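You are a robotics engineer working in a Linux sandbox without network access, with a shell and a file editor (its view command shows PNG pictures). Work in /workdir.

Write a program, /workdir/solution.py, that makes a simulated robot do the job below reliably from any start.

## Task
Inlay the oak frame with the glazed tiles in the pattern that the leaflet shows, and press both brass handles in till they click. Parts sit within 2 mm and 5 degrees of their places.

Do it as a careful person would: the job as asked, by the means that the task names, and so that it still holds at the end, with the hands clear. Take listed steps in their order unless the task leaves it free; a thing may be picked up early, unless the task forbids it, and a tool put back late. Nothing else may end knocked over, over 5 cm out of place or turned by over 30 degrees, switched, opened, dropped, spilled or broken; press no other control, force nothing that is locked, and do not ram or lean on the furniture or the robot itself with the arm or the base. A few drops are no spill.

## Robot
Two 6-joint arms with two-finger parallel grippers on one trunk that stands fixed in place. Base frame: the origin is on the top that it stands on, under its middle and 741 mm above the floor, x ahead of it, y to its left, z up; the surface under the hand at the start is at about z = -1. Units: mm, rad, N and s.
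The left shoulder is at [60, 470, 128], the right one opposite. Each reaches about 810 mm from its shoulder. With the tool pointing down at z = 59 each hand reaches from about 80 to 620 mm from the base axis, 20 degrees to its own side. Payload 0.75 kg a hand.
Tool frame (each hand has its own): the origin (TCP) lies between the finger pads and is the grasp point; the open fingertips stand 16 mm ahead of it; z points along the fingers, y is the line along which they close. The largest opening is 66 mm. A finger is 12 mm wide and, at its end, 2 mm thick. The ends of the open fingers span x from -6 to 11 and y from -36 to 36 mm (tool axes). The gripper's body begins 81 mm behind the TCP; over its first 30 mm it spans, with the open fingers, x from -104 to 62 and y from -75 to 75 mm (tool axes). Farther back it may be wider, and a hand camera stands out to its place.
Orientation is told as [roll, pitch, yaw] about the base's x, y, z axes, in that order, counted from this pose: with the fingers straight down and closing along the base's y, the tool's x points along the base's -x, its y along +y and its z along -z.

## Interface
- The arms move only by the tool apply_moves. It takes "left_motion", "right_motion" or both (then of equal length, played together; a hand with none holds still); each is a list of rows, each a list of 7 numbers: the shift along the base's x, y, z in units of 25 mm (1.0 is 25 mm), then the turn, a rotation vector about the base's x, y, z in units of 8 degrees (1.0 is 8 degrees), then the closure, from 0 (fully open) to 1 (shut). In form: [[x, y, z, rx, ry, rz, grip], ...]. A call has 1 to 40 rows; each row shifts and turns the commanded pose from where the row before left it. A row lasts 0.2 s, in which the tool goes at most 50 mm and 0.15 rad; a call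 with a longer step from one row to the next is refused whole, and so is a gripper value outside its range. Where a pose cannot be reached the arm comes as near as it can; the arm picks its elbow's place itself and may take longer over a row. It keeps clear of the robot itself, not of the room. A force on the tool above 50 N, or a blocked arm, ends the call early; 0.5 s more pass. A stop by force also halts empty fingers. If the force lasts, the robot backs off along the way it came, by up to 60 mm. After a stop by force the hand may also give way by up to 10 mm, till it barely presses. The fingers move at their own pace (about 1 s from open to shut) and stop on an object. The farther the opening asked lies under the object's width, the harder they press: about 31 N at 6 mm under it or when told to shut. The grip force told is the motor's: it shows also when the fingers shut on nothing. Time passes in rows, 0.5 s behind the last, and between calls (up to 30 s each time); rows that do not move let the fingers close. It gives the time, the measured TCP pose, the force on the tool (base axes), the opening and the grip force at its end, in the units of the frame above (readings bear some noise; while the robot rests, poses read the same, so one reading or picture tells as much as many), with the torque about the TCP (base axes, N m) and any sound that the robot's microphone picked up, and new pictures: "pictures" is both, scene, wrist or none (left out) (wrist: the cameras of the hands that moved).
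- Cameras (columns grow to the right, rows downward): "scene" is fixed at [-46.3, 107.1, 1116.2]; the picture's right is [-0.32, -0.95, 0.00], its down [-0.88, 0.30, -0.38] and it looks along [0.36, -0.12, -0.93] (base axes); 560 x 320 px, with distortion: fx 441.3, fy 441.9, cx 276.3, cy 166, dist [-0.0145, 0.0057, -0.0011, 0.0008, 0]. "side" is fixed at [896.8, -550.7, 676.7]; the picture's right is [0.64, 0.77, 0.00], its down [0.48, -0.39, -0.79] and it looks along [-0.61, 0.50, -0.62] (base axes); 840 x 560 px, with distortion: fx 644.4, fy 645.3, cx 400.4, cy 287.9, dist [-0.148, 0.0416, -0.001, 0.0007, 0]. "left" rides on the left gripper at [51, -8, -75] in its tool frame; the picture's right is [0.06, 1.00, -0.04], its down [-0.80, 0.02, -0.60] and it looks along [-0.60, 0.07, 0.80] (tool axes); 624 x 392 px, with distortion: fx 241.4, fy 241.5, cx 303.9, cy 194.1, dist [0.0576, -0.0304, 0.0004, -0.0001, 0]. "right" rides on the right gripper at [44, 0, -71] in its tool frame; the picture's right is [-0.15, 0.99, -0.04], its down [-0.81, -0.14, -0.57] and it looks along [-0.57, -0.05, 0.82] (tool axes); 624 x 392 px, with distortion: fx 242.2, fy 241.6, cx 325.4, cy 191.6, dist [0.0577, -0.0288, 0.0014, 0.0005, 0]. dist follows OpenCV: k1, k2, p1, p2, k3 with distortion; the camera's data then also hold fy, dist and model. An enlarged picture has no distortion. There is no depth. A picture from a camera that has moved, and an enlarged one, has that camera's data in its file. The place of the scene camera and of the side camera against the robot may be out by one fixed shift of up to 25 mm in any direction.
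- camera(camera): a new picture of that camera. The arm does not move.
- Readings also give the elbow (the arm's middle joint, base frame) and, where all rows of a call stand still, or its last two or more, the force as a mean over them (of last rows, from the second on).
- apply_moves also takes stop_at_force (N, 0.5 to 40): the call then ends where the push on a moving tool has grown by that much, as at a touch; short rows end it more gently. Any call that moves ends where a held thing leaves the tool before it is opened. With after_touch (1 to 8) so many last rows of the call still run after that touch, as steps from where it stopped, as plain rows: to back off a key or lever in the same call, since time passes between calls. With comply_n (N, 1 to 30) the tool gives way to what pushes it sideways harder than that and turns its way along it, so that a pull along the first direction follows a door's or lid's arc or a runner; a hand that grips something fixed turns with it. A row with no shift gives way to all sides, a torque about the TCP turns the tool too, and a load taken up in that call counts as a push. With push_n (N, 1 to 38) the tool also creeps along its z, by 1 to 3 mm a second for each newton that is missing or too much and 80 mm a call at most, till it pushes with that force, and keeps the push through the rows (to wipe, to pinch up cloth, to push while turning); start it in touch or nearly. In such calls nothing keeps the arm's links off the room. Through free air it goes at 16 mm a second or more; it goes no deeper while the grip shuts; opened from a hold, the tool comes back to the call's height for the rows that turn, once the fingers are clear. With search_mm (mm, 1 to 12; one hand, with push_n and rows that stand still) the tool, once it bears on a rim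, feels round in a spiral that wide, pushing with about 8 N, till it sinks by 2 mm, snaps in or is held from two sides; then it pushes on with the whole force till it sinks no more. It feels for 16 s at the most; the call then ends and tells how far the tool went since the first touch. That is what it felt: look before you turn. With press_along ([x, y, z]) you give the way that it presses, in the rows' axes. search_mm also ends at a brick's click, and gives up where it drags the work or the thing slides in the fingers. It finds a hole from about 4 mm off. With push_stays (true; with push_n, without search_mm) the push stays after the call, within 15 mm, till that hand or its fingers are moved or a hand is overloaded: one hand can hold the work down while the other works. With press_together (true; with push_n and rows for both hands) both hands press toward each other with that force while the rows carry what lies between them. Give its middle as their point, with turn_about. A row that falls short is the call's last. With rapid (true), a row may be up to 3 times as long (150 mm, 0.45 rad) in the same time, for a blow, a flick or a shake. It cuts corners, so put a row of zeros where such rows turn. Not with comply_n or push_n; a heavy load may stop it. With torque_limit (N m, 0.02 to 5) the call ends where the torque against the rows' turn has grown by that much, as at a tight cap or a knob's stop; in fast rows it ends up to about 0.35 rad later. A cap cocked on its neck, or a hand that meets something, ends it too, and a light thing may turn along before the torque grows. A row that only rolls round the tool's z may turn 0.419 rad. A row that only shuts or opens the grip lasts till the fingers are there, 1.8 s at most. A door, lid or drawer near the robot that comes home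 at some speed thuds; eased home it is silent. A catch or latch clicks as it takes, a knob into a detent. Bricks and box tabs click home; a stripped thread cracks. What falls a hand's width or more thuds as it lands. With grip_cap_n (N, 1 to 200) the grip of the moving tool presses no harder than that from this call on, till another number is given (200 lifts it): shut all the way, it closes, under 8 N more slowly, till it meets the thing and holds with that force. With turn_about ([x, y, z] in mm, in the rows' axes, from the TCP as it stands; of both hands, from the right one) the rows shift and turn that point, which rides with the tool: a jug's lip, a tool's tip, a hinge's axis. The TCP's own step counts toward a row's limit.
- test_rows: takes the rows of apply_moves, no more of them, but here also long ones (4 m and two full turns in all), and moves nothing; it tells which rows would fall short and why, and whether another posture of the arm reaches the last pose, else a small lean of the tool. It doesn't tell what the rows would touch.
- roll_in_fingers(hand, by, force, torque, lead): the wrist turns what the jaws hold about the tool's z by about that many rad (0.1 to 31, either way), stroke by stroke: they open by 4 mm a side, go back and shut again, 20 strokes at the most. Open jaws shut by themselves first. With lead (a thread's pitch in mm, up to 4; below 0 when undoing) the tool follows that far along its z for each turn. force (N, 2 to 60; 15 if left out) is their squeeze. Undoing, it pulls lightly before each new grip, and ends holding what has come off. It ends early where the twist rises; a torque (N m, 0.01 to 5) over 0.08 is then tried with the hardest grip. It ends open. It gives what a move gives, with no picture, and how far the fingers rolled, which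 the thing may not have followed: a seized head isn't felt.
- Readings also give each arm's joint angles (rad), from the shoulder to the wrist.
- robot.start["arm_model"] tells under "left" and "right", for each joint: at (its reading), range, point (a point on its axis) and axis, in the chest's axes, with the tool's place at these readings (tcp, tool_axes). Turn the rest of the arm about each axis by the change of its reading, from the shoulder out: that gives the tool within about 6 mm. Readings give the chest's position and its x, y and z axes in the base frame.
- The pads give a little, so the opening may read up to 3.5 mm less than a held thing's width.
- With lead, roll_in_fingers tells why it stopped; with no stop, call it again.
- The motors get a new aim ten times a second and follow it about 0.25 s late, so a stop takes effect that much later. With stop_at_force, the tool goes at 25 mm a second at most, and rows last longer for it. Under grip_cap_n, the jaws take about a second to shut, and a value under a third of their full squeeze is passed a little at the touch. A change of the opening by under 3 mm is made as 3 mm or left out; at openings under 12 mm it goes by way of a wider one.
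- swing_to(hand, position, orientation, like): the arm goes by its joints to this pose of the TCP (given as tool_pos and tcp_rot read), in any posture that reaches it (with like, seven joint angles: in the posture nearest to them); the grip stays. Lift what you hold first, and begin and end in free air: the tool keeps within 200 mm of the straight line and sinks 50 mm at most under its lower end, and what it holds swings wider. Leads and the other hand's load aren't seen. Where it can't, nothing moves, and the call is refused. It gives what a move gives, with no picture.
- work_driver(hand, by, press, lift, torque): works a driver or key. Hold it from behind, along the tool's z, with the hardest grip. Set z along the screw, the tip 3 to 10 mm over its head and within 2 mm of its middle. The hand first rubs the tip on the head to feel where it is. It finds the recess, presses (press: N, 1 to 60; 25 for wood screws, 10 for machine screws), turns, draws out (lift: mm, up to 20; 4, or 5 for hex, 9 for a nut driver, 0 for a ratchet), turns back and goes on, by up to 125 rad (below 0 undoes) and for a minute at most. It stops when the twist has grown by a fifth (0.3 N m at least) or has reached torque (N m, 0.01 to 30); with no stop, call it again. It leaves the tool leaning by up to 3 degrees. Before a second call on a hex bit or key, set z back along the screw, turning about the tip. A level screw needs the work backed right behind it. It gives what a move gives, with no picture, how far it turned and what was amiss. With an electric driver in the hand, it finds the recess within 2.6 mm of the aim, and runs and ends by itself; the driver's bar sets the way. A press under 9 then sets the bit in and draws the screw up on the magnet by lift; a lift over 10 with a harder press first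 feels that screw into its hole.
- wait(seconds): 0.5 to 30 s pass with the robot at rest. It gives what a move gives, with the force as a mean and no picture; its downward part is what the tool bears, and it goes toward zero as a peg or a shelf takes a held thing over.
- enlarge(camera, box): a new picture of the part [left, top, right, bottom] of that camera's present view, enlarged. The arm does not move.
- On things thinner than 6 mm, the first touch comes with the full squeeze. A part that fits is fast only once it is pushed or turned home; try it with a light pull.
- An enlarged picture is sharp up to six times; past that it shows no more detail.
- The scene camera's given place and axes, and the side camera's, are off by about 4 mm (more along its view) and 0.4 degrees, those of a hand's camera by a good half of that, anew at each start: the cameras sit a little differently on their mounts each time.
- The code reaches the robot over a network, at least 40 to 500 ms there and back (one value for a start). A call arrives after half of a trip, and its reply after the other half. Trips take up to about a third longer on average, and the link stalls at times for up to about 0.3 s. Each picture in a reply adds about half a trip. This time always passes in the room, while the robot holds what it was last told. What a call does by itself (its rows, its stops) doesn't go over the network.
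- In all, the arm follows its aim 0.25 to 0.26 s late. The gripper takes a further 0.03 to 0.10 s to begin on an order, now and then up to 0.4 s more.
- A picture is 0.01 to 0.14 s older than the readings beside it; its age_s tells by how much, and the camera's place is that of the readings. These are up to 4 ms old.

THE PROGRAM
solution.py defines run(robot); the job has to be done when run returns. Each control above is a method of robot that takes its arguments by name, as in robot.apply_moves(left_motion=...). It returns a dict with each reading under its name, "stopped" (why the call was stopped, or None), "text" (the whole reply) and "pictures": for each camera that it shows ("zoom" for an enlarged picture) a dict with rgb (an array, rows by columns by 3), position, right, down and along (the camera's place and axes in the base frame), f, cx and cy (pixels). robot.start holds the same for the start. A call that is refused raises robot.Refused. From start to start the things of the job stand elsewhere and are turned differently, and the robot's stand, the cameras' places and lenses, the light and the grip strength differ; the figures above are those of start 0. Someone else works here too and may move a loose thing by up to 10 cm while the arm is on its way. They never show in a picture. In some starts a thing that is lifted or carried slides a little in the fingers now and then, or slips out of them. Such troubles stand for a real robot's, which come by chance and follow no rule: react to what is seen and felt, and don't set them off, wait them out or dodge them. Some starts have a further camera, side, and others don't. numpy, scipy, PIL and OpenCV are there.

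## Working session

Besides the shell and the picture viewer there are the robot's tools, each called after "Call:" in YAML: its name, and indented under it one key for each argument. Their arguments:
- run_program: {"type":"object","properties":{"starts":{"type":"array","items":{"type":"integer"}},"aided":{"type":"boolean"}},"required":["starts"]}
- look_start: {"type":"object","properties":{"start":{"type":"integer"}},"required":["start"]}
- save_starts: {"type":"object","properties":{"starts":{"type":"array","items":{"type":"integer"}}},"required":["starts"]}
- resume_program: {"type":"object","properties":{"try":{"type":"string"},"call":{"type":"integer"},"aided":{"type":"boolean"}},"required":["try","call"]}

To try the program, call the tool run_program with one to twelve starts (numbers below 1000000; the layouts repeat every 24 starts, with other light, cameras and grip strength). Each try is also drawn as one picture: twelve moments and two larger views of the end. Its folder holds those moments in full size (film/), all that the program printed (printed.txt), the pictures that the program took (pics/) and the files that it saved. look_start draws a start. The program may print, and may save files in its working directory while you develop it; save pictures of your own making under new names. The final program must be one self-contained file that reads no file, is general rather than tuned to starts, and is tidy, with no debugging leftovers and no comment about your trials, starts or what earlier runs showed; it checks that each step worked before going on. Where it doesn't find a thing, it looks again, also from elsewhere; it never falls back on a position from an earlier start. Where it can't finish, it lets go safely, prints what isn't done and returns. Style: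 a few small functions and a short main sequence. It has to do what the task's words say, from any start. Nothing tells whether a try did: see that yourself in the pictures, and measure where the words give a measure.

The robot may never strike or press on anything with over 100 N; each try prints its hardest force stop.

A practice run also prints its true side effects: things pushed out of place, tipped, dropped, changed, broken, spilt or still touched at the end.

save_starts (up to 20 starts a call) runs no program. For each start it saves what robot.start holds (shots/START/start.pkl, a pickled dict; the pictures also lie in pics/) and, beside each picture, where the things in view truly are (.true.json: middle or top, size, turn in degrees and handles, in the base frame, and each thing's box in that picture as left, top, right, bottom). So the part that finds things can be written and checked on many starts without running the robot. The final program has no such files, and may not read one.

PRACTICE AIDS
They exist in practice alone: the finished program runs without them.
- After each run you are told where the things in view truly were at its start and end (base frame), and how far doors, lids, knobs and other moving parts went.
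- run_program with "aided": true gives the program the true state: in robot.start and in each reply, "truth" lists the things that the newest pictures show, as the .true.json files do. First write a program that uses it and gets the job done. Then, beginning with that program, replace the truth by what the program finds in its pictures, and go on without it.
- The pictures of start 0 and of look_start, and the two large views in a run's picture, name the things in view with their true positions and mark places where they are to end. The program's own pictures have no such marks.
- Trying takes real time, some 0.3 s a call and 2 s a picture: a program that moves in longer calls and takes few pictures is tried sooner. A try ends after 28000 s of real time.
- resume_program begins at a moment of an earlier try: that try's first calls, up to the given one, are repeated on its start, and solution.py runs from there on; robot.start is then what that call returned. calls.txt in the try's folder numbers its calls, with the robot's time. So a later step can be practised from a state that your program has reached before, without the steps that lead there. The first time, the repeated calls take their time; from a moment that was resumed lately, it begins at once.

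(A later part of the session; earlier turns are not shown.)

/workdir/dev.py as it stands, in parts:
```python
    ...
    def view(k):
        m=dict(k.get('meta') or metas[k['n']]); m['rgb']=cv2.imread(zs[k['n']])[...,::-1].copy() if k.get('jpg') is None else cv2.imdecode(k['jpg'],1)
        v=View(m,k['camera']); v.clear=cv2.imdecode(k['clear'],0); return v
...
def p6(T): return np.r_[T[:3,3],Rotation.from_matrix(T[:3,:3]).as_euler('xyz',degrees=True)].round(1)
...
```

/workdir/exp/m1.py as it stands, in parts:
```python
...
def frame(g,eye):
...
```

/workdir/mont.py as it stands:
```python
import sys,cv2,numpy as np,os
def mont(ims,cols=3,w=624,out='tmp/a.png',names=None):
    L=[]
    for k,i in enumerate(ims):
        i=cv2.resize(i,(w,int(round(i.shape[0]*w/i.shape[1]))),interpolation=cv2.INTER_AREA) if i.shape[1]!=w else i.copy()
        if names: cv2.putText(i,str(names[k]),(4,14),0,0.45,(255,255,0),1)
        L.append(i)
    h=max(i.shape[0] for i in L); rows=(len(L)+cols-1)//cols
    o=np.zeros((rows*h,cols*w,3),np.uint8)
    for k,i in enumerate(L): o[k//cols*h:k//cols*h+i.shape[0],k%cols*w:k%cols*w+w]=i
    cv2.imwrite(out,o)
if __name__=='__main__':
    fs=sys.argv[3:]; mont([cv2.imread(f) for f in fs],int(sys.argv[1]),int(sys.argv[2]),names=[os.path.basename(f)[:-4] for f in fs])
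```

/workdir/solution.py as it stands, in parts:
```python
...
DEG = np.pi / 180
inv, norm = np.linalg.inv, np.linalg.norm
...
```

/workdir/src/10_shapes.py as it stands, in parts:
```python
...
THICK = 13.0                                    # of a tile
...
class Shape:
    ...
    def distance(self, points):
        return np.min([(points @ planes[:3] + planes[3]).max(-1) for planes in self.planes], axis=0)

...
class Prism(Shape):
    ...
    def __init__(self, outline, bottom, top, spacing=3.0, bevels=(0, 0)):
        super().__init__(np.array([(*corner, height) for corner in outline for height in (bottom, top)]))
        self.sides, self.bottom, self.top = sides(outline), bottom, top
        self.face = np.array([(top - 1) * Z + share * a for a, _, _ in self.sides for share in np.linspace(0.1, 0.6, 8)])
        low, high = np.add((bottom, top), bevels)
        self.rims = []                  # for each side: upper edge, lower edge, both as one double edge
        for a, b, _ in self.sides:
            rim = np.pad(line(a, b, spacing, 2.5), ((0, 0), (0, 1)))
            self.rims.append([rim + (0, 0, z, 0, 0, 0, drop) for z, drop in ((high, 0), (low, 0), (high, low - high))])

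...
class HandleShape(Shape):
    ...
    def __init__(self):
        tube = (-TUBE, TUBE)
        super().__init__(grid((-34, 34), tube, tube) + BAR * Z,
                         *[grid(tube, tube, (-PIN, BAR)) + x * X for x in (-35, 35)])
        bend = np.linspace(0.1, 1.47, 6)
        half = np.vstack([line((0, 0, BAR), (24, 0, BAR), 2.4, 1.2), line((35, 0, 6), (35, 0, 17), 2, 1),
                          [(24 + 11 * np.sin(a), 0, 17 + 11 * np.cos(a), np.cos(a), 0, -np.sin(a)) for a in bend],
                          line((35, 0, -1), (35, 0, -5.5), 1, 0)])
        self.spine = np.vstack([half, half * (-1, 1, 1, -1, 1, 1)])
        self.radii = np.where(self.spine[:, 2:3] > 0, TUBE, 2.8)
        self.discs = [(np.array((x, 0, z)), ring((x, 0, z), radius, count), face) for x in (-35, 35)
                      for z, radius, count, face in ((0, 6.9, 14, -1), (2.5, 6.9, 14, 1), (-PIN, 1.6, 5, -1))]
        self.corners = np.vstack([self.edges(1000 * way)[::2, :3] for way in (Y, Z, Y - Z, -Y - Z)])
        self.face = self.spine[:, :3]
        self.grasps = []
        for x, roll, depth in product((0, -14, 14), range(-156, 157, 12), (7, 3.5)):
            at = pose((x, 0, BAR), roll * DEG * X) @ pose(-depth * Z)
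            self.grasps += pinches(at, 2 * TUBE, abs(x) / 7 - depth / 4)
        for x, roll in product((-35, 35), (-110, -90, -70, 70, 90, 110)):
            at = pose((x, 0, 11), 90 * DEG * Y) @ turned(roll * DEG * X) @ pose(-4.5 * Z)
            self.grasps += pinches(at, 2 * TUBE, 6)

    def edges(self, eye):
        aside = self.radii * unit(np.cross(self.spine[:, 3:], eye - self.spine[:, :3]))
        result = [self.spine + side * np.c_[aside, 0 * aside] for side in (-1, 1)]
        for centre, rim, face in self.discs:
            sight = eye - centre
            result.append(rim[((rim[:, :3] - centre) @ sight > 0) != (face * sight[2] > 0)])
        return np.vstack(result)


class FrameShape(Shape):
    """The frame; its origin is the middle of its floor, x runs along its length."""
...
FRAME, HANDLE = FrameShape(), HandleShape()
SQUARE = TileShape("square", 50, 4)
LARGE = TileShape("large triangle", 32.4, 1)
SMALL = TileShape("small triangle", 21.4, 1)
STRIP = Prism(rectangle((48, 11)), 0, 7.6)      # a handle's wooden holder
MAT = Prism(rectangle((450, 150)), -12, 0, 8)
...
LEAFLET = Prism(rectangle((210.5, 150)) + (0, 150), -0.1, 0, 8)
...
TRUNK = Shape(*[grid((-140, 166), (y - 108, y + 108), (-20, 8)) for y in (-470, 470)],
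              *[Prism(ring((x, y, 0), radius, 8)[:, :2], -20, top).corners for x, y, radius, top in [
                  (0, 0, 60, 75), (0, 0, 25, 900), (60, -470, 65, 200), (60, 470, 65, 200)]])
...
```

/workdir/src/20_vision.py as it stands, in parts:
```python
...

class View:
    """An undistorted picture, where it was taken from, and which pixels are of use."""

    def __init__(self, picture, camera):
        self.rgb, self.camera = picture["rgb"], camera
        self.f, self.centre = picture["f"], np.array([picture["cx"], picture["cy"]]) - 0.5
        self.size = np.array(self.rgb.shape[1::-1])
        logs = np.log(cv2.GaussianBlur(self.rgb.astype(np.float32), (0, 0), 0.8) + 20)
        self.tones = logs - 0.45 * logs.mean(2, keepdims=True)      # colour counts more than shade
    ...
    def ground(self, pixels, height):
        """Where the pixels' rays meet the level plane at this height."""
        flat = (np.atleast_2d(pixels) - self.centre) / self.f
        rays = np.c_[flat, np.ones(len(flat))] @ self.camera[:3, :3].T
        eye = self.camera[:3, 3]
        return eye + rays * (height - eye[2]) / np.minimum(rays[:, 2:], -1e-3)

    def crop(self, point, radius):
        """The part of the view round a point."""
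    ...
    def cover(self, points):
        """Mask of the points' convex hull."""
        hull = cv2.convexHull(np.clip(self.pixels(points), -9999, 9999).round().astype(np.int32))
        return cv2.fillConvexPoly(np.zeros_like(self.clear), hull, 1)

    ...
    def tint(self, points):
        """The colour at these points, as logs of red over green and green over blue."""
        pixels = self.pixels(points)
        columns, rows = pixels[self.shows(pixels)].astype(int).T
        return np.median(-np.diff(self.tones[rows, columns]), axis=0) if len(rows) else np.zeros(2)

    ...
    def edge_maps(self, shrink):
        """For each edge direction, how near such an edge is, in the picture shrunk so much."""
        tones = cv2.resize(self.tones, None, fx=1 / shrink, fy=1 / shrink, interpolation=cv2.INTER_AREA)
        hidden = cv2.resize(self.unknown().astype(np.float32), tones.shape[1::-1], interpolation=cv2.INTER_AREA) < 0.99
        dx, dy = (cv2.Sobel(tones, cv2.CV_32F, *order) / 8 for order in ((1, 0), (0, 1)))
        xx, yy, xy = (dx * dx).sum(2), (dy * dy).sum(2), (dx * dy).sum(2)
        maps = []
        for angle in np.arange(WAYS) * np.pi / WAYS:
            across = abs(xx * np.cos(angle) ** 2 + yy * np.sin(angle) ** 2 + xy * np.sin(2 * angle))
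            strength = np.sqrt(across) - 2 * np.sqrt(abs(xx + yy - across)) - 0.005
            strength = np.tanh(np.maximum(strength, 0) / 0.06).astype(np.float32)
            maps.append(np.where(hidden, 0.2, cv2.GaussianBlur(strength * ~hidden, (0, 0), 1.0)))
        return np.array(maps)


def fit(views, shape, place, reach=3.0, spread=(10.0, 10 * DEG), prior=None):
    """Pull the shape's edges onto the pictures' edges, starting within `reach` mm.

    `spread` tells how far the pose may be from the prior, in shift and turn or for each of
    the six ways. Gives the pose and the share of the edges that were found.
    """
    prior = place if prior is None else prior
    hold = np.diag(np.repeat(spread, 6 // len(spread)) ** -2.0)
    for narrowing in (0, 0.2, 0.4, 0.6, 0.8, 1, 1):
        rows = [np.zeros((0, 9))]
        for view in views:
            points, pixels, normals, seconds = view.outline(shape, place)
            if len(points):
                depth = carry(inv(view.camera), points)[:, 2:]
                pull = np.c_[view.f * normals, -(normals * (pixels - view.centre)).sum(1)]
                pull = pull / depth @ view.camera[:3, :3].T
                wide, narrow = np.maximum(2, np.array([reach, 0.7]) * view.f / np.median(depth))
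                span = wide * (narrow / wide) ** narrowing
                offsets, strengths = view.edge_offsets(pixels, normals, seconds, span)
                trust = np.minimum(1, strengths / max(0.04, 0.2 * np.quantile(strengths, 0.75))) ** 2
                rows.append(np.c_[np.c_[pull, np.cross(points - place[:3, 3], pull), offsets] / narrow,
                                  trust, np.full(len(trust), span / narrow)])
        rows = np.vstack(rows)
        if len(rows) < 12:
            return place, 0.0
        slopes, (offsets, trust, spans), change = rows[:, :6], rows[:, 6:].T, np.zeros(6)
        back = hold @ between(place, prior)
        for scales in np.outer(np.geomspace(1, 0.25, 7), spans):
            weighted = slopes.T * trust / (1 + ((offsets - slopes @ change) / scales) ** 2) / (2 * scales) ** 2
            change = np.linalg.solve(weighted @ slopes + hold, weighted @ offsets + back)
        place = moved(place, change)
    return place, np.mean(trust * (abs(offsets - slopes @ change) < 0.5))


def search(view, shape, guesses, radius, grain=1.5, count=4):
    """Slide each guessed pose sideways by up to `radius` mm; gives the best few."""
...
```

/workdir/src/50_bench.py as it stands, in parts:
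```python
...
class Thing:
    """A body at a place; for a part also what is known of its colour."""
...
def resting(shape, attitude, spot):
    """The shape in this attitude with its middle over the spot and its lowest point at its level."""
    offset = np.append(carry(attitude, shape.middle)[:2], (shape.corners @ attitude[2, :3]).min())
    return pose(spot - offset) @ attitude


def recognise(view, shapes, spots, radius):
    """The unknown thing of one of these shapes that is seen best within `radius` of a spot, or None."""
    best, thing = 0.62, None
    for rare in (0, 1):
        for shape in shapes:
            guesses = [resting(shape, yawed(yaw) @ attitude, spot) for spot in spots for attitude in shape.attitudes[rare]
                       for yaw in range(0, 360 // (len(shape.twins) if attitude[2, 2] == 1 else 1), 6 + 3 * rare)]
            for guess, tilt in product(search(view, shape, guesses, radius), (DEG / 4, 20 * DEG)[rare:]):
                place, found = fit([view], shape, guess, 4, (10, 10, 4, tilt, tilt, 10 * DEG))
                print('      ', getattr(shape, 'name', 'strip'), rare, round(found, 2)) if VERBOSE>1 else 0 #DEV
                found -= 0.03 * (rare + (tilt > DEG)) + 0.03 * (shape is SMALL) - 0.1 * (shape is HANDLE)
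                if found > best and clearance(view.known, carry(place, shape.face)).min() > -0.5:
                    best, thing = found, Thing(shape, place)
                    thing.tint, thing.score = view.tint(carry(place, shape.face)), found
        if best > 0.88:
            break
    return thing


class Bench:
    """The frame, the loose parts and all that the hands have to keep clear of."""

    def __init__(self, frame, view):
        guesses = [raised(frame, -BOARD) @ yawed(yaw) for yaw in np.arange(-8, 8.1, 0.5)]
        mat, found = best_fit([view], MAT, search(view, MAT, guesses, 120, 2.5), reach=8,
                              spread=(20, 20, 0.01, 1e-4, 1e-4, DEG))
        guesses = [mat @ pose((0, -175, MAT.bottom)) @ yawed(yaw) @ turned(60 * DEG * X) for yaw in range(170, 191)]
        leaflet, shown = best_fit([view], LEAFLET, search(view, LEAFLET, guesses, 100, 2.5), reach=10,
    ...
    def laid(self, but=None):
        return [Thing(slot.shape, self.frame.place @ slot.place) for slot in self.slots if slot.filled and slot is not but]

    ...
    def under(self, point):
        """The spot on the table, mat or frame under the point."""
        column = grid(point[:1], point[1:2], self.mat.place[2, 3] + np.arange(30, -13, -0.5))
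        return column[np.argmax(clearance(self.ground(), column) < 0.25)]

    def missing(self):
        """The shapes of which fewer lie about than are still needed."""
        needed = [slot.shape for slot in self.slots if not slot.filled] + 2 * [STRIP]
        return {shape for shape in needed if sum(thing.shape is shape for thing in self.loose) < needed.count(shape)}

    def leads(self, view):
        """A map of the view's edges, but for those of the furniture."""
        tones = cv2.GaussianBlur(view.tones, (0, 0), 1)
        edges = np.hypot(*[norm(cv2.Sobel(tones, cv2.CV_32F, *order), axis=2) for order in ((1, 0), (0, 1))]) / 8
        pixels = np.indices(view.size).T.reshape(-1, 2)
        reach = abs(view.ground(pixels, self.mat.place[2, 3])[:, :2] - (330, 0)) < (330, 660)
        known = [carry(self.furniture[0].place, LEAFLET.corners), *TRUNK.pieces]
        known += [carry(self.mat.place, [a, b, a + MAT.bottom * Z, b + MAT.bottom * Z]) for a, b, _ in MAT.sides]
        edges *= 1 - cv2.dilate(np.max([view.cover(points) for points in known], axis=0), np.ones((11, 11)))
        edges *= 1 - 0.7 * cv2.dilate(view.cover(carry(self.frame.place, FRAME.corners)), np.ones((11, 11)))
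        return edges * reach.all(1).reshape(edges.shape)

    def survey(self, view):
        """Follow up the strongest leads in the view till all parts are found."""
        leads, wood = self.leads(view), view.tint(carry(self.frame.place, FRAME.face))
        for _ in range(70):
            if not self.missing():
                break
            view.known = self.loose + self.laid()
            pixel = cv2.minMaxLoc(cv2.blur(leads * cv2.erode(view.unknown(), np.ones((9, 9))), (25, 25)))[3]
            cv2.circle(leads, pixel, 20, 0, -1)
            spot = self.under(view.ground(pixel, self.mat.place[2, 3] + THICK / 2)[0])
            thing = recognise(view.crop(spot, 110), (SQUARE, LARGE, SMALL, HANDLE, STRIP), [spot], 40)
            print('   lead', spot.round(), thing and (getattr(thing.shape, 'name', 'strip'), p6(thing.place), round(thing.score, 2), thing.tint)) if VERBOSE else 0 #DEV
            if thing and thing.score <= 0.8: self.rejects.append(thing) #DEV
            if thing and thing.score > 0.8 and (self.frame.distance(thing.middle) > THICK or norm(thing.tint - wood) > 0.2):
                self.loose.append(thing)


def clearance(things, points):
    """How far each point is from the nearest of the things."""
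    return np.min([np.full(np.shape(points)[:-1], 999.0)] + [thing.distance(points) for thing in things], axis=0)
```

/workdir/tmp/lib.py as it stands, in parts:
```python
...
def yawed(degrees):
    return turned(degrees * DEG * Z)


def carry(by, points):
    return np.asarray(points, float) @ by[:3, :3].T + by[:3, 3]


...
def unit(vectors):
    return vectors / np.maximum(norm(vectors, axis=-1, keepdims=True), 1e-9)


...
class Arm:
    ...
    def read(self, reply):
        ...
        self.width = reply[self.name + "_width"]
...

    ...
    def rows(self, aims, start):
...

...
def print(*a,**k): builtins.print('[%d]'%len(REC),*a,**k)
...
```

```bash
cd /workdir && OMP_NUM_THREADS=1 python3 exp/t_survey.py 012_start{24,26,27,29,30,31,32,33,34,35}; echo rc $?; cat exp/t_survey.py | head -20; wc -l src/*
```

```text
t27 70 58s 22 ['handle'] bha100/96 wla100 wla99 wla100 wla100 wla88/92 yla96 yla100 rsm97 rsm93 rsm97 rsm85/99 rsq95 rsq98 tsq97/17 tsq92/12 tsq99 wsq100 wsq100 ysq100 st94 st99 | REJ bha70/25 wla77/89 st71/20 wla72/95 wla78/90 rsm72/95 rsm70/88 wla77/97 wla79/90 wla77/89 wla75/88 rsm79/92
t29 23 13s 23 [] bha95/95 bha87 wla100 wla100 wla100 wla100 wla100 wla96 yla98 rsm94/10 rsm90 rsm97 rsm97 rsq99 rsq100 tsq88/12 wsq100 wsq100 wsq99 wsq87/37 ysq100 st100 st90 | REJ 
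t30 27 20s 23 [] bha96/97 bha91/96 wla91/91 wla98 wla100 wla99 yla83 yla96 rsm96 rsm95 rsm85/97 rsm89 rsq100 rsq96 tsq91/19 tsq99 tsq94 tsq98 wsq99 ysq98 st100 st83/9 st99 | REJ st74/15 st71/15
t31 70 62s 27 ['square'] bha97/95 bha93/95 wla100 wla97/22 wla100 wla100 wla89/87 wla100 wla86/89 wla88/88 yla97 rsm94 rsm97 rsm83/94 rsm97 rsm96 rsm83/86 rsq99 rsq100 tsq97 tsq100 wsq100 ysq98 ysq100 st100 st81 st97 | REJ st79 rsm75/83 wla75/93 rsm75/93 rsm77 wla76/94 st75/11 wla71/94 rsm71/92 wla71/94 wla76/94 st75/14 wla71
t34 70 60s 25 ['handle'] bha84/95 wla99 wla100 wla99 wla100 wla84/96 wla84/91 wla95/15 yla97 yla96 rsm96 rsm93 rsm97 rsm96 rsm94/37 rsq99 rsq88/16 tsq96 tsq99 tsq100 tsq97 wsq98 wsq100 st100 st90 | REJ rsq71/18 wla72/19 bha77 rsm72 rsm73 rsm71/88 wla73/92 wla75/90 wla74/90 wla75/93 wla79/87
t35 27 14s 23 [] bha91/96 bha96/95 wla81/98 wla97/9 wla99 wla99 wla99 yla94 yla100 rsm95 rsm93 rsm97 rsm97 rsq100 tsq93/13 tsq97 tsq100 tsq99 wsq100 wsq99 ysq95 st100 st98 | REJ st77 st77 rsm75/90
t24 31 20s 23 [] bha94/95 bha98/95 wla100 wla99 wla100 wla99 wla100 yla97/13 rsm84/92 rsm96 rsm96 rsm92 rsm97 rsq94 rsq96 tsq100 tsq99 wsq100 wsq100 ysq99 ysq99 st97 st99 | REJ wla72/89 bha71/22 rsm72/12
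t26 70 62s 22 ['square'] bha99/95 bha93/90 wla100 wla98 wla99 wla100 wla86/98 yla99 rsm86/97 rsm86 rsm97 rsm93 rsm93 rsq100 rsq99 tsq99 tsq99 wsq99 ysq99 ysq100 st80/29 st95 | REJ st77/33 rsm78/89 rsm77/99 rsm71/99 rsm71/90 wla75/94 rsm78/13 rsm73/90 rsm73/100 rsm75/100 rsm70/89 rsm73/100
t32 70 62s 24 ['handle'] bha99/95 wla100 wla99 wla98 wla100 wla85/107 wla81/100 yla97 yla98 rsm97 rsm96 rsm95 rsm92 rsm86/96 rsq99 tsq91 tsq94 tsq86/43 wsq100 wsq100 ysq95 ysq98 st100 st92 | REJ rsm74 ysq73 ysq72 ysq72 ysq73 ysq72 ysq72 ysq71 rsm74 ysq73 ysq72 ysq72 ysq72 ysq72 ysq70 wla76/100 ysq72 ysq72
t33 70 65s 20 ['large triangle', 'square'] bha94/95 bha97/95 wla100 wla98 wla99 wla80/97 yla98 rsm92 rsm88/90 rsm94 rsm83/95 rsm83/87 rsq98 tsq99 tsq98 tsq99 ysq100 st84/19 st99 st99 | REJ rsm77/92 wla80/97 wla79/88 rsm76/92 rsm75/97 rsm75/96 rsm79/96 rsm79/96
rc 0
import sys; sys.path.insert(0,"/workdir")
from dev import *
import dev
from multiprocessing import Pool
def go(run):
    st,rec,K,view=load(run); fr=K[0]['frame']; v=view([k for k in K if k['tag']=='scan'][0]); t=time.time()
    n=[0]; r0=recognise
    def spy(*a): n[0]+=1; return r0(*a)
    dev.recognise=spy
    b=Bench(fr,v); b.survey(v)
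    O=lambda L:[f"{(t_.colour[0]+t_.shape.name[:2]) if t_.shape is not STRIP else 'st'}{round(t_.score*100)}"+('/%d'%(np.arccos(t_.place[2,2])/DEG) if t_.place[2,2]<.99 else '') for t_ in L]; o=O(b.loose)
    print(run[-3:],n[0],'%.0fs'%(time.time()-t),len(b.loose),[getattr(s,'name','strip') for s in b.missing()],' '.join(sorted(o,key=lambda s:s[1:3]+s[0])),'| REJ',' '.join(O([r for r in b.rejects if r.score>.7])))
    v.clear[:]=1; v.rgb=draw(v,[(t.shape,t.place) for t in b.loose],col=(255,0,255))[...,::-1]
    pickle.dump([(getattr(t.shape,'name','strip'),t.place,t.tint) for t in b.loose],open('tmp/loose_%s.pkl'%run,'wb'))
    return topview(v,fr[2,3],(20,620),(-600,600),.8)
runs=sys.argv[1:]
if len(runs)==1: dev.VERBOSE=1
cv2.setNumThreads(1)
with Pool(2) as p: ims=p.map(go,runs)
mont(ims[:6],2,960)
   74 src/00_head.py
  211 src/10_shapes.py
  217 src/20_vision.py
  226 src/30_arm.py
   74 src/40_calib.py
  132 src/50_bench.py
  934 total
```

```bash
cd /workdir && python3 - <<'E'
import cv2,numpy as np
a=cv2.imread('tmp/a.png'); b=cv2.imread('tmp/b.png')
from mont import mont
g=lambda im,k: im[k//2*480:k//2*480+480,k%2*960:k%2*960+960]
mont([g(a,1),g(a,3),g(a,5),g(b,0),g(b,1),g(b,2)],2,900,'tmp/c.png')
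E
```

```text
(no output)
```

View /workdir/tmp/c.png

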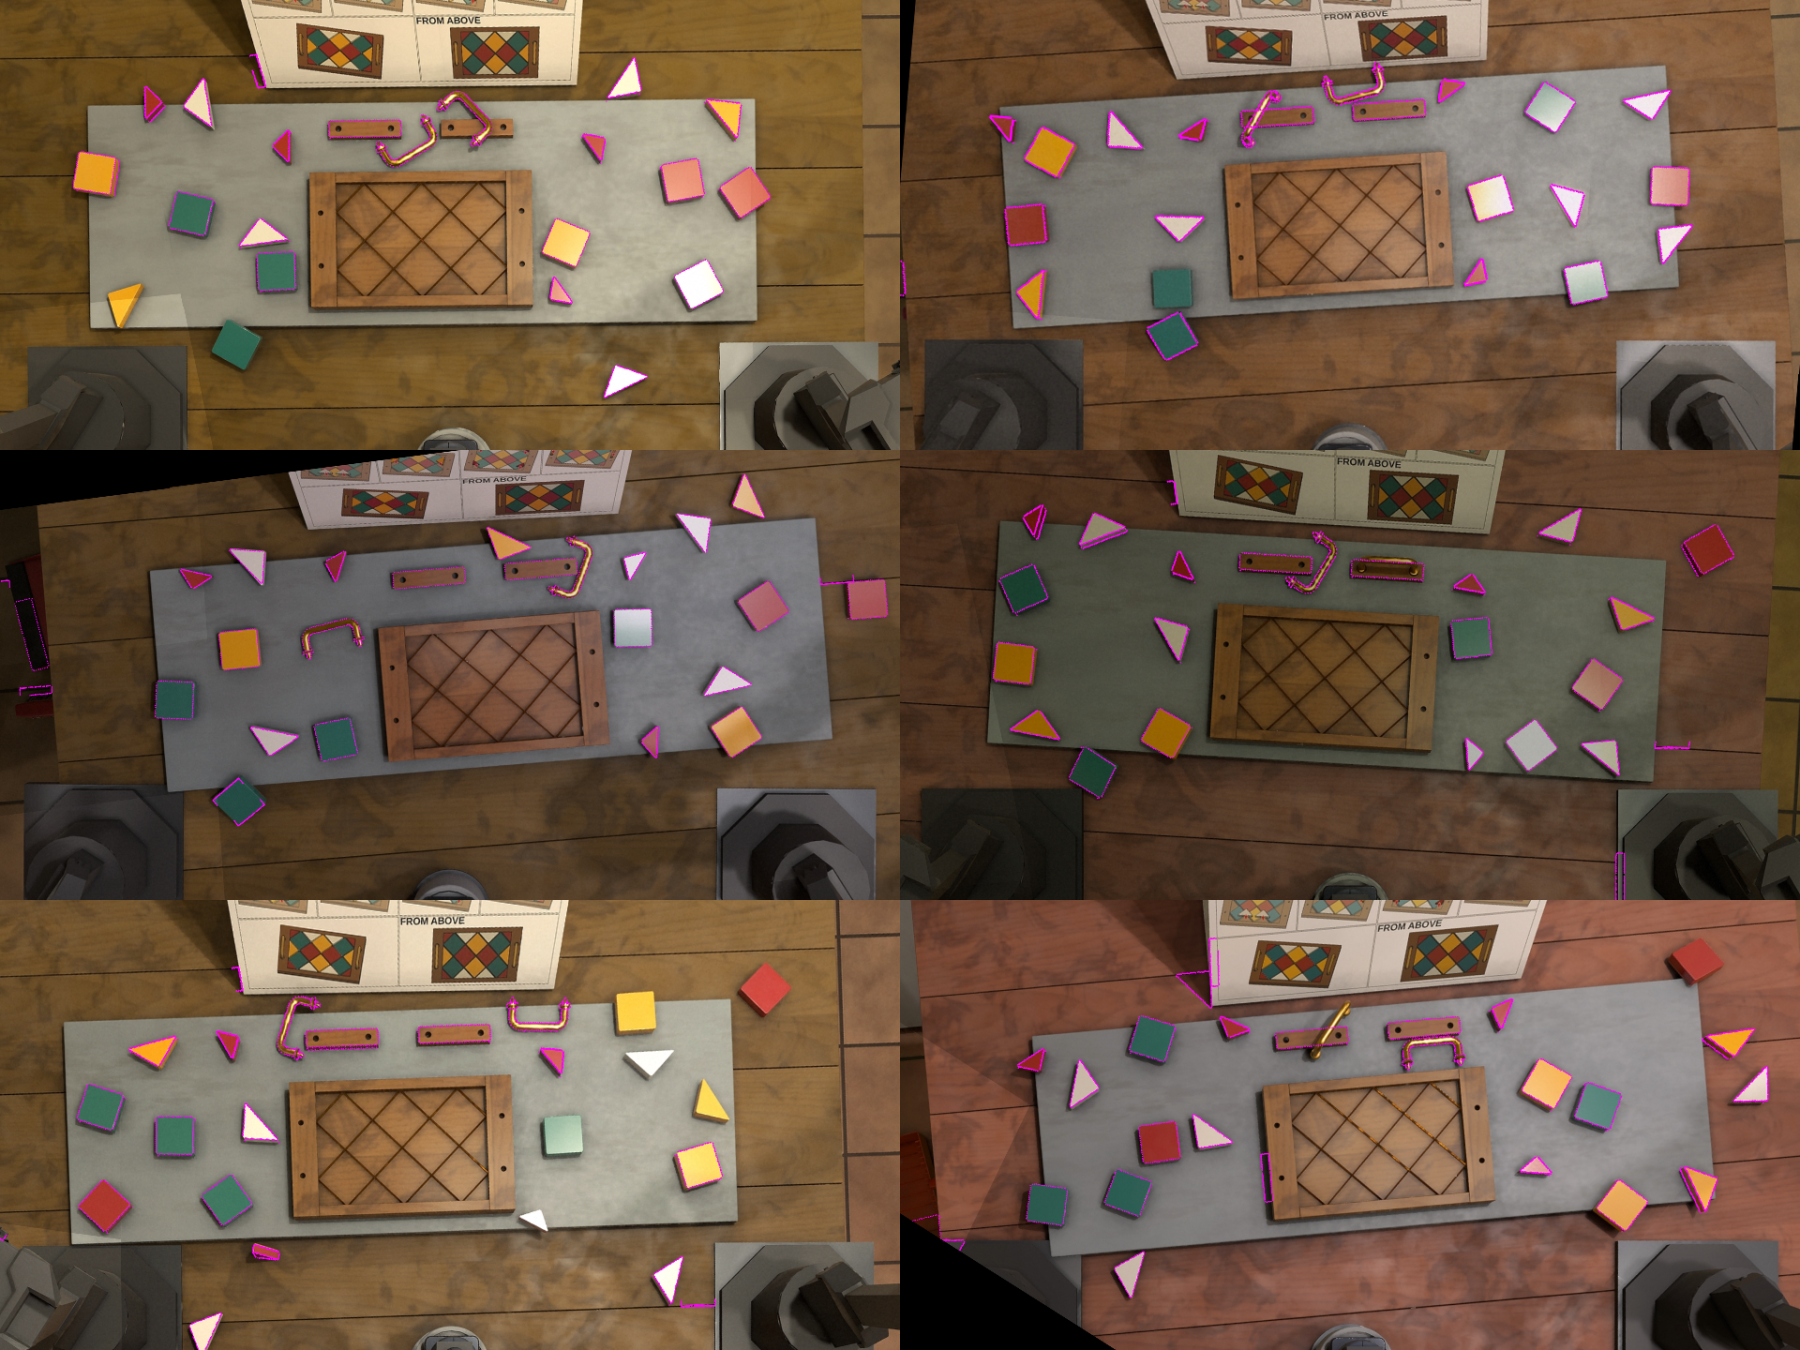

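```bash
cd /workdir && OMP_NUM_THREADS=1 python3 exp/t_survey.py 012_start33 | cut -c1-150 | head -44
```

```text
   lead [ 19. 333.  -3.] ('large triangle', array([ 47.5, 333.7,   3. ,   0.1,  -0. , -24.1]), np.float64(1.0), array([0.08, 0.14], dtype=float32))
   lead [ 458. -147.    9.] ('handle', array([ 483.6, -118.5,   13.8,   96. ,    0. ,  -90.5]), np.float64(0.94), array([0.09, 0.43], dtype=float32))
   lead [  85. -290.   -3.] ('large triangle', array([ 118.4, -288.7,    1.5,   -0. ,   -0. ,  -13.5]), np.float64(0.98), array([-0.  ,  0.05], dtype=
   lead [447. 222.   9.] ('handle', array([450.6, 193.2,  15.2,  95.3,   1.3, 161.9]), np.float64(0.97), array([0.26, 0.69], dtype=float32))
   lead [436.  37.   9.] ('strip', array([442.8,  -5.3,   9.8,   0. ,   0. ,  92. ]), np.float64(0.99), array([0.36, 0.43], dtype=float32))
   lead [433. 105.   9.] ('strip', array([437.1, 144.6,  10.5,   0. ,   0. ,  92. ]), np.float64(0.99), array([0.37, 0.47], dtype=float32))
   lead [420. 419.   9.] ('large triangle', array([412.1, 391.7,  12.1,  -0.1,  -0. , 105.2]), np.float64(0.98), array([0.37, 1.36], dtype=float32))
   lead [196. 641.  -3.] ('strip', array([165.7, 679.5,  -2.4, -16.5, -10.7, 152.9]), np.float64(0.84), array([0.06, 0.08], dtype=float32))
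   lead [182. 613.  -3.] ('small triangle', array([ 193.6,  643.6,    6. ,  -93. ,   41.1, -125.5]), np.float64(0.77), array([0.07, 0.12], dtype=float
   lead [416. 295.   9.] ('small triangle', array([ 431. ,  291.7,    8.4,    1.2,   -2.5, -150.8]), np.float64(0.92), array([0.97, 0.13], dtype=float
   lead [306. 273.   9.] ('large triangle', array([312. , 262.5,  12.7,  -0. ,  -0.1,  41.8]), np.float64(0.99), array([0.03, 0.14], dtype=float32))
   lead [ 240. -316.    9.] ('square', array([ 266.7, -331.8,    7.1,    0.1,    0. ,   16.7]), np.float64(1.0), array([0.11, 0.62], dtype=float32))
   lead [154. 257.  -3.] ('small triangle', array([160.5, 253. ,   6.4, -91.1, -46.5,  85.3]), np.float64(0.88), array([0.68, 0.34], dtype=float32))
   lead [ 415. -127.    9.] ('small triangle', array([ 411.6, -141.5,    8.1,   -0. ,   -0. , -140.1]), np.float64(0.94), array([0.69, 0.07], dtype=fl
   lead [207. 322.   9.] ('square', array([221.5, 298.9,   3.5,  -0. ,   0.1,  35.4]), np.float64(0.99), array([-0.51,  0.18], dtype=float32))
   lead [180. 466.   9.] ('square', array([213.4, 461.9,   5.3,  -0. ,   0. ,  47. ]), np.float64(0.98), array([0.93, 0.16], dtype=float32))
   lead [ 423. -527.   -3.] ('strip', array([ 383.2, -544.8,   -2.7,    0. ,    0. ,    1.9]), np.float64(0.64), array([0.28, 0.26], dtype=float32))
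   lead [285. 390.   9.] ('square', array([305.9, 367. ,   7.8,   0. ,   0.1,  -0.5]), np.float64(0.98), array([-0.5 ,  0.19], dtype=float32))
   lead [  69. -150.   -3.] None
   lead [  81. -213.   -3.] None
   lead [ 249. -526.   -3.] ('strip', array([ 235.7, -549.5,   -2.7,    0. ,   -0. ,    1.9]), np.float64(0.64), array([0.29, 0.25], dtype=float32))
   lead [  79. -176.   -3.] None
   lead [  82. -255.   -3.] None
   lead [69. 37. -3.] ('handle', array([ 16.4,  -1.5,   5. ,  96. ,   0. , 100.6]), np.float64(0.63), array([0.04, 0.08], dtype=float32))
   lead [ 277. -532.   -3.] ('strip', array([ 235.7, -549.5,   -2.7,    0. ,   -0. ,    1.9]), np.float64(0.64), array([0.29, 0.25], dtype=float32))
   lead [316. 457.   9.] ('square', array([344.6, 467.2,   5.8,   0.1,  -0. ,  72.2]), np.float64(0.99), array([-0.5 ,  0.19], dtype=float32))
   lead [ 480. -520.   -3.] ('strip', array([ 483.7, -541.9,   -3.2,    0. ,    0. ,    1.8]), np.float64(0.63), array([0.27, 0.27], dtype=float32))
   lead [  83. -333.   -3.] ('large triangle', array([  93.3, -314.9,    9.3, -100.4,  -46.1,  102.3]), np.float64(0.8), array([0.24, 0.34], dtype=flo
   lead [ 394. -521.   -3.] ('strip', array([ 383.2, -544.8,   -2.7,    0. ,    0. ,    1.9]), np.float64(0.64), array([0.28, 0.26], dtype=float32))
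   lead [ 61. 124.  -3.] None
   lead [173. 594.  -3.] ('large triangle', array([188.7, 608.5,   9.9, -87.4,  51.2,  61.4]), np.float64(0.79), array([0.06, 0.09], dtype=float32))
   lead [ 60. 179.  -3.] None
   lead [  68. -123.   -3.] None
   lead [221. 648.  -3.] ('small triangle', array([ 193.4,  643.3,    6.1,  -92.9,   40. , -125.4]), np.float64(0.76), array([0.07, 0.11], dtype=float
   lead [67. 64. -3.] None
   lead [ 580. -577.   -3.] None
   lead [ 510. -522.   -3.] ('strip', array([ 483.7, -541.8,   -3. ,    0. ,    0. ,    1.9]), np.float64(0.63), array([0.27, 0.27], dtype=float32))
   lead [324. 220.   9.] ('large triangle', array([322.2, 226.2,  16. , -27.5, -13.2,   0.5]), np.float64(0.65), array([0.01, 0.08], dtype=float32))
   lead [ 626. -518.   -3.] None
   lead [68. 97. -3.] None
   lead [ 62. 203.  -3.] None
   lead [ 185. -530.   -3.] ('strip', array([ 216.2, -550.1,   -2.6,    0. ,    0. ,    1.9]), np.float64(0.65), array([0.3 , 0.25], dtype=float32))
   lead [  75. -309.   -3.] ('large triangle', array([  93.6, -327.1,    9.5, -100.1,  -44. ,   98.5]), np.float64(0.8), array([0.25, 0.34], dtype=flo
   lead [ 432. -598.   -3.] ('strip', array([ 387.8, -544.9,   -3.2,    0. ,    0. ,    1.9]), np.float64(0.64), array([0.28, 0.26], dtype=float32))
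```

```bash
cd /workdir && python3 - <<'E'
p='src/10_shapes.py'; s=open(p).read()
s=s.replace('''            result.append(rim[((rim[:, :3] - centre) @ sight > 0) != (face * sight[2] > 0)])
        return np.vstack(result)
''','''            result.append(rim[((rim[:, :3] - centre) @ sight > 0) != (face * sight[2] > 0)])
        result, spine = np.vstack(result), self.spine[:, :3] - eye
        passing = (spine ** 2).sum(1) - (unit(result[:, :3] - eye) @ spine.T) ** 2
        return result[(passing > 0.7 * self.radii.T ** 2).all(1)]
''')
s=s.replace("        self.face = self.spine[:, :3]\n","        self.face = self.spine[self.spine[:, 2] > 0, :3]\n")
open(p,'w').write(s)
p='src/20_vision.py'; s=open(p).read()
s=s.replace("rows = [np.zeros((0, 9))]","rows = [np.zeros((0, 11))]").replace("trust, np.full(len(trust), span / narrow)])","trust, np.full(len(trust), span / narrow), normals])")
s=s.replace("slopes, (offsets, trust, spans), change = rows[:, :6], rows[:, 6:].T, np.zeros(6)","slopes, (offsets, trust, spans), normals, change = rows[:, :6], rows[:, 6:9].T, rows[:, 9:], np.zeros(6)")
s=s.replace('''    return place, np.mean(trust * (abs(offsets - slopes @ change) < 0.5))''','''    found = normals.T * trust * (abs(offsets - slopes @ change) < 0.5) @ normals
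    return place, np.linalg.eigvals(found @ inv(normals.T @ normals + 0.5 * np.eye(2))).real.min()''')
s=s.replace("the share of the edges that were found.","the share of the edges found, in the direction where it is least.")
open(p,'w').write(s)
p='src/50_bench.py'; s=open(p).read()
a=s.index('def recognise'); b=s.index('class Bench')
s=s[:a]+'''def recognise(view, shapes, spots, radius):
    """Unknown things of these shapes within `radius` of a spot, the best seen first."""
    things = []
    for rare in (0, 1):
        for shape in shapes:
            guesses = [resting(shape, yawed(yaw) @ attitude, spot) for spot in spots for attitude in shape.attitudes[rare]
                       for yaw in range(0, 360 // (len(shape.twins) if attitude[2, 2] == 1 else 1), 6 + 3 * rare)]
            for guess, tilt in product(search(view, shape, guesses, radius), (DEG / 4, 20 * DEG)[rare:]):
                place, found = fit([view], shape, guess, 4, (10, 10, 4, tilt, tilt, 10 * DEG))
                print('      ', getattr(shape, 'name', 'strip'), rare, round(found, 2)) if VERBOSE>1 else 0 #DEV
                thing = Thing(shape, place)
                thing.tint = view.tint(carry(place, shape.face))
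                thing.score = found - 0.03 * (rare + (tilt > DEG)) + 0.1 * (shape is HANDLE)
                if thing.score > 0.55 and clearance(view.known, carry(place, shape.face)).min() > -0.5:
                    things.append(thing)
        if any(thing.score > 0.85 and thing.shape is not STRIP for thing in things):
            break
    return sorted(things, key=lambda thing: -thing.score)


'''+s[b:]
a=s.index('    def leads'); b=s.index('def clearance')
s=s[:a]+'''    def leads(self, view):
        """Spots where the view shows corners that nothing known accounts for, the plainest first."""
        level = self.mat.place[2, 3]
        reach = (abs(view.ground(np.indices(view.size).T.reshape(-1, 2), level)[:, :2] - (330, 0)) < (330, 660)).all(1)
        known = [carry(self.furniture[0].place, LEAFLET.corners), *TRUNK.pieces]
        known += [carry(self.mat.place, [a, b, a + MAT.bottom * Z, b + MAT.bottom * Z]) for a, b, _ in MAT.sides]
        known = np.max([0.7 * view.cover(carry(self.frame.place, FRAME.corners)), *map(view.cover, known)], axis=0)
        slopes = gradients(cv2.GaussianBlur(view.tones, (0, 0), 1))
        slopes *= reach.reshape(known.shape) * (1 - cv2.dilate(known, np.ones((11, 11)))) / (slopes[0] + slopes[1] + 0.001)
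        window = int(35 * view.f / (view.camera[2, 3] - level))
        while True:
            unknown = cv2.erode(view.unknown(), np.ones((9, 9)))
            xx, yy, xy = (cv2.blur(part * unknown, (window, window)) for part in slopes)
            pixel = cv2.minMaxLoc(xx + yy - np.hypot(xx - yy, 2 * xy))[3]
            print('   strength', (xx + yy - np.hypot(xx - yy, 2 * xy)).max()) if VERBOSE else 0 #DEV
            slopes *= cv2.circle(np.ones_like(unknown), pixel, window // 2, 0, -1)
            yield self.under(view.ground(pixel, level + THICK / 2)[0])

    def survey(self, view):
        """Follow up the leads in the view till all parts are found."""
        view.known, wood = self.loose + self.laid(), view.tint(carry(self.frame.place, FRAME.face))
        for spot in islice(self.leads(view), 45):
            if not self.missing():
                break
            print('   lead', spot.round()) if VERBOSE else 0 #DEV
            for thing in recognise(view.crop(spot, 110), (SQUARE, LARGE, SMALL, HANDLE, STRIP), [spot], 40):
                if clearance(view.known, carry(thing.place, thing.shape.face)).min() > -0.5:
                    print('      ', getattr(thing.shape, 'name', 'strip'), p6(thing.place), round(thing.score, 2), thing.tint) if VERBOSE else 0 #DEV
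                    if thing.score <= 0.72: self.rejects.append(thing) #DEV
                    if thing.score > 0.72 and (self.frame.distance(thing.middle) > THICK or norm(thing.tint - wood) > 0.2):
                        self.loose.append(thing)
                        view.known.append(thing)


'''+s[b:]
open(p,'w').write(s)
p='src/20_vision.py'; s=open(p).read()
s=s.replace('''        dx, dy = (cv2.Sobel(tones, cv2.CV_32F, *order) / 8 for order in ((1, 0), (0, 1)))
        xx, yy, xy = (dx * dx).sum(2), (dy * dy).sum(2), (dx * dy).sum(2)
''','''        xx, yy, xy = gradients(tones)
''')
s=s.replace('''class View:''','''def gradients(tones):
    """The products xx, yy and xy of a picture's slopes."""
    dx, dy = (cv2.Sobel(tones, cv2.CV_32F, *order) / 8 for order in ((1, 0), (0, 1)))
    return np.array([(dx * dx).sum(2), (dy * dy).sum(2), (dx * dy).sum(2)])


class View:''')
open(p,'w').write(s)
p='exp/t_survey.py'; s=open(p).read()
s=s.replace("' '.join(O([r for r in b.rejects if r.score>.7]))","' '.join(sorted(set(O([r for r in b.rejects if r.score>.62]))))")
open(p,'w').write(s)
E
OMP_NUM_THREADS=1 python3 exp/t_survey.py 012_start{24,26,27,29,30,31,32,33,34,35} 2>&1 | cut -c1-420; echo done
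```

```text
t27 45 40s 21 ['handle'] bha96/96 wla98 wla96 wla98 wla98 yla93 yla98 rsm98 rsm75 rsm89 rsm98 rsq91 rsq96 tsq86/12 tsq95/17 tsq97 wsq99 wsq99 ysq99 st91 st91 | REJ bha71 rsm65/29 st62 st63 st68/20 wla62/95 wla67/8 wsq63/89 wsq66/90
t29 45 38s 26 ['handle'] bha92/99 wla98 wla98 wla98 wla98 wla98 yla87 rsm73/36 rsm95/10 rsm98 rsm98 rsm90 rsq99 rsq96 rsq93 tsq90/35 tsq99 tsq74/8 wsq99 wsq96 wsq93 wsq99 ysq99 st80/12 st81/15 st97 | REJ bha68 rsm63 wla62/88 wla64/9 wla68 wsq62/91 wsq65/34 wsq66
t32 45 40s 25 ['large triangle', 'handle'] bha97/95 wla95 wla98 yla92 yla75 yla93 rsm78 rsm98 rsm90 rsm91 rsm98 rsq97 rsq96 tsq89 tsq88 tsq90 tsq84 tsq89/12 wsq99 wsq89 wsq99 ysq94 ysq89 st88 st97 | REJ bha63/22 bha67 rsm65/25 st63 wla65/89
t33 27 24s 25 [] bha93/95 bha87/95 wla97 wla95 wla94 wla98 wla73/14 yla91 rsm93 rsm90 rsm91/91 rsm84/36 rsm79/28 rsq94 rsq94 tsq96 tsq94 tsq96 tsq90 tsq96 tsq93 ysq99 ysq96 st94 st94 | REJ rsm62 rsm64 wla65/90 wla66/90
t24 29 22s 29 [] bha90/96 bha94/95 wla98 wla96 wla98 wla98 wla96 yla95/13 rsm85 rsm98 rsm93 rsm98 rsm95 rsq88 rsq85 rsq92 rsq89 tsq99 tsq93 tsq97 tsq91 wsq99 wsq88 wsq99 ysq97 ysq96 ysq94 st94 st94 | REJ 
t26 45 43s 25 ['large triangle', 'strip'] bha98/95 bha90/90 wla98 wla97 wla98 wla96 yla95 rsm98 rsm77 rsm73 rsm93 rsm94 rsq99 rsq96 rsq96 rsq93 tsq96 tsq77/9 tsq96 tsq93 wsq96 wsq93 ysq96 ysq99 st82 | REJ rsm67 rsm72/89
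t30 45 44s 24 ['small triangle'] bha96/97 bha85/95 wla97 wla98 wla98 yla81 yla93 yla92 rsm91/90 rsm83 rsm92 rsq99 rsq96 rsq94 tsq90/18 tsq96 tsq99 tsq93 tsq89 wsq96 ysq94 st87/18 st91 st97 | REJ bha66/45 rsm63 rsm64 rsm67 wla71/19 yla67/32 ysq65/10
t31 34 30s 30 [] bha94/95 bha96/95 wla77/93 wla98 wla98 wla98 wla97 yla98 rsm98 rsm95 rsm98 rsm96 rsm96 rsm95/12 rsq96 rsq93 rsq99 rsq96 tsq96 tsq86/13 tsq96 tsq94 wsq99 wsq93 ysq96 ysq94 ysq99 ysq96 st94 st94 | REJ rsm65 rsm66/18 rsm68/93 st63 st64 wsq65/34
t34 34 28s 29 [] bha74/95 bha77 wla98 wla97 wla98 wla98 yla95 yla95 rsm95 rsm88 rsm92 rsm98 rsm95 rsm97 rsm93 rsq96 rsq86 rsq83 rsq79/16 tsq91 tsq91 tsq94 tsq96 tsq99 tsq96 wsq99 wsq99 st88 st97 | REJ rsq62/18 rsq64/17 rsq64/18 rsq66/18 rsq67/18 rsq68/36 wla63 wla67 wla67/9 wla69 wla69/29 wla69/9
t35 27 19s 30 [] bha94/96 bha80/96 bha78/45 wla98 wla97 wla98 yla98 yla88 yla87/8 rsm86/8 rsm98 rsm94/9 rsm98 rsm95/9 rsq99 rsq93 tsq88/14 tsq96 tsq96 tsq93 tsq99 tsq96 wsq99 wsq96 wsq96 wsq93 ysq91 st88 st97 st91 | REJ wla70 wla70/9 wsq63/88
done
```

```bash
cd /workdir && sed -i 's/self.face = np.array(\[(top - 1) \* Z + share/self.face = np.array([0.6 * top * Z + share/' src/10_shapes.py && sed -i 's/\.face\b/.core/g' src/*.py && OMP_NUM_THREADS=1 python3 exp/t_survey.py 012_start{24,26,27,29,30,31,32,33,34,35} 2>&1 | cut -c1-420; python3 - <<'E'
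import cv2,numpy as np
a=cv2.imread('tmp/a.png'); b=cv2.imread('tmp/b.png')
from mont import mont
g=lambda im,k: im[k//2*480:k//2*480+480,k%2*960:k%2*960+960]
mont([g(a,1),g(a,3),g(a,4),g(b,0),g(b,1),g(b,3)],2,800,'tmp/c.png')
E
```

```text
t27 45 36s 20 ['small triangle', 'handle'] bha96/96 wla98 wla96 wla98 wla98 yla93 yla98 rsm98 rsm89 rsm98 rsq91 rsq96 tsq86/12 tsq95/17 tsq97 wsq99 wsq99 ysq99 st91 st91 | REJ bha71 rsm65/29 st62 st63 st68/20 wla62/95 wla67/8 wsq63/89 wsq66/90
t29 45 37s 22 ['handle'] bha92/99 wla98 wla98 wla98 wla98 wla98 yla87 rsm95/10 rsm98 rsm98 rsm90 rsq99 rsq96 tsq90/35 tsq99 wsq99 wsq96 wsq99 ysq99 st80/12 st81/15 st97 | REJ bha68 rsm63 wla62/88 wla64/9 wla68 wsq62/91 wsq65/34 wsq66
t32 45 41s 19 ['large triangle', 'handle'] bha97/95 wla95 wla98 yla92 yla93 rsm98 rsm90 rsm91 rsm98 rsq97 tsq89 tsq90 tsq89/12 wsq99 wsq99 ysq94 ysq89 st88 st97 | REJ bha63/22 bha67 rsm65/25 st63 wla65/89
t33 45 37s 23 ['large triangle'] bha93/95 bha87/95 wla97 wla95 wla98 wla73/14 yla91 rsm93 rsm90 rsm91/91 rsm84/36 rsm79/28 rsq94 tsq96 tsq96 tsq96 wsq99 wsq96 wsq99 wsq94 ysq99 st94 st94 | REJ rsm62 rsm64 wla62 wla65 wla65/13 wla65/90 wla66/90
t24 29 20s 22 [] bha90/96 bha94/95 wla98 wla96 wla98 wla98 wla96 yla95/13 rsm85 rsm98 rsm98 rsm95 rsq88 rsq92 tsq99 tsq97 wsq99 wsq99 ysq97 ysq96 st94 st94 | REJ 
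t26 45 40s 19 ['square', 'large triangle', 'strip'] bha98/95 bha90/90 wla98 wla97 wla98 wla96 yla95 rsm98 rsm77 rsm93 rsm94 rsq99 rsq96 tsq96 tsq96 wsq96 ysq96 ysq99 st82 | REJ rsm67 rsm72/89
t30 45 45s 22 ['large triangle'] bha96/97 bha85/95 wla97 wla98 wla98 yla81 yla93 rsm91/90 rsm83 rsm92 rsm81 rsq99 rsq94 tsq90/18 tsq96 tsq99 tsq89 wsq96 ysq94 st87/18 st91 st97 | REJ bha66/45 rsm63 rsm64 rsm67 wla71/19 ysq65/10
t31 34 24s 22 [] bha94/95 bha96/95 wla77/93 wla98 wla98 wla98 wla97 yla98 rsm98 rsm98 rsm96 rsm96 rsq96 rsq99 tsq96 tsq86/13 tsq96 wsq99 ysq96 ysq99 st94 st94 | REJ rsm65 rsm66/18 st63 st64 wsq65/34
t34 34 26s 23 [] bha74/95 bha77 wla98 wla97 wla98 wla98 yla95 yla95 rsm95 rsm92 rsm98 rsm97 rsq96 rsq83 rsq79/16 tsq91 tsq94 tsq96 tsq99 wsq99 wsq99 st88 st97 | REJ rsq62/18 rsq64/17 rsq64/18 rsq66/18 rsq67/18 rsq68/36 wla63 wla67 wla69 wla69/29
t35 29 20s 23 [] bha94/96 bha80/96 bha78/45 wla98 wla97 wla98 wla97 yla98 yla88 rsm86/8 rsm98 rsm94/9 rsm98 rsq99 tsq88/14 tsq96 tsq96 tsq99 wsq99 wsq96 ysq91 st97 st91 | REJ wla70 wla70/9 wsq63/88
```

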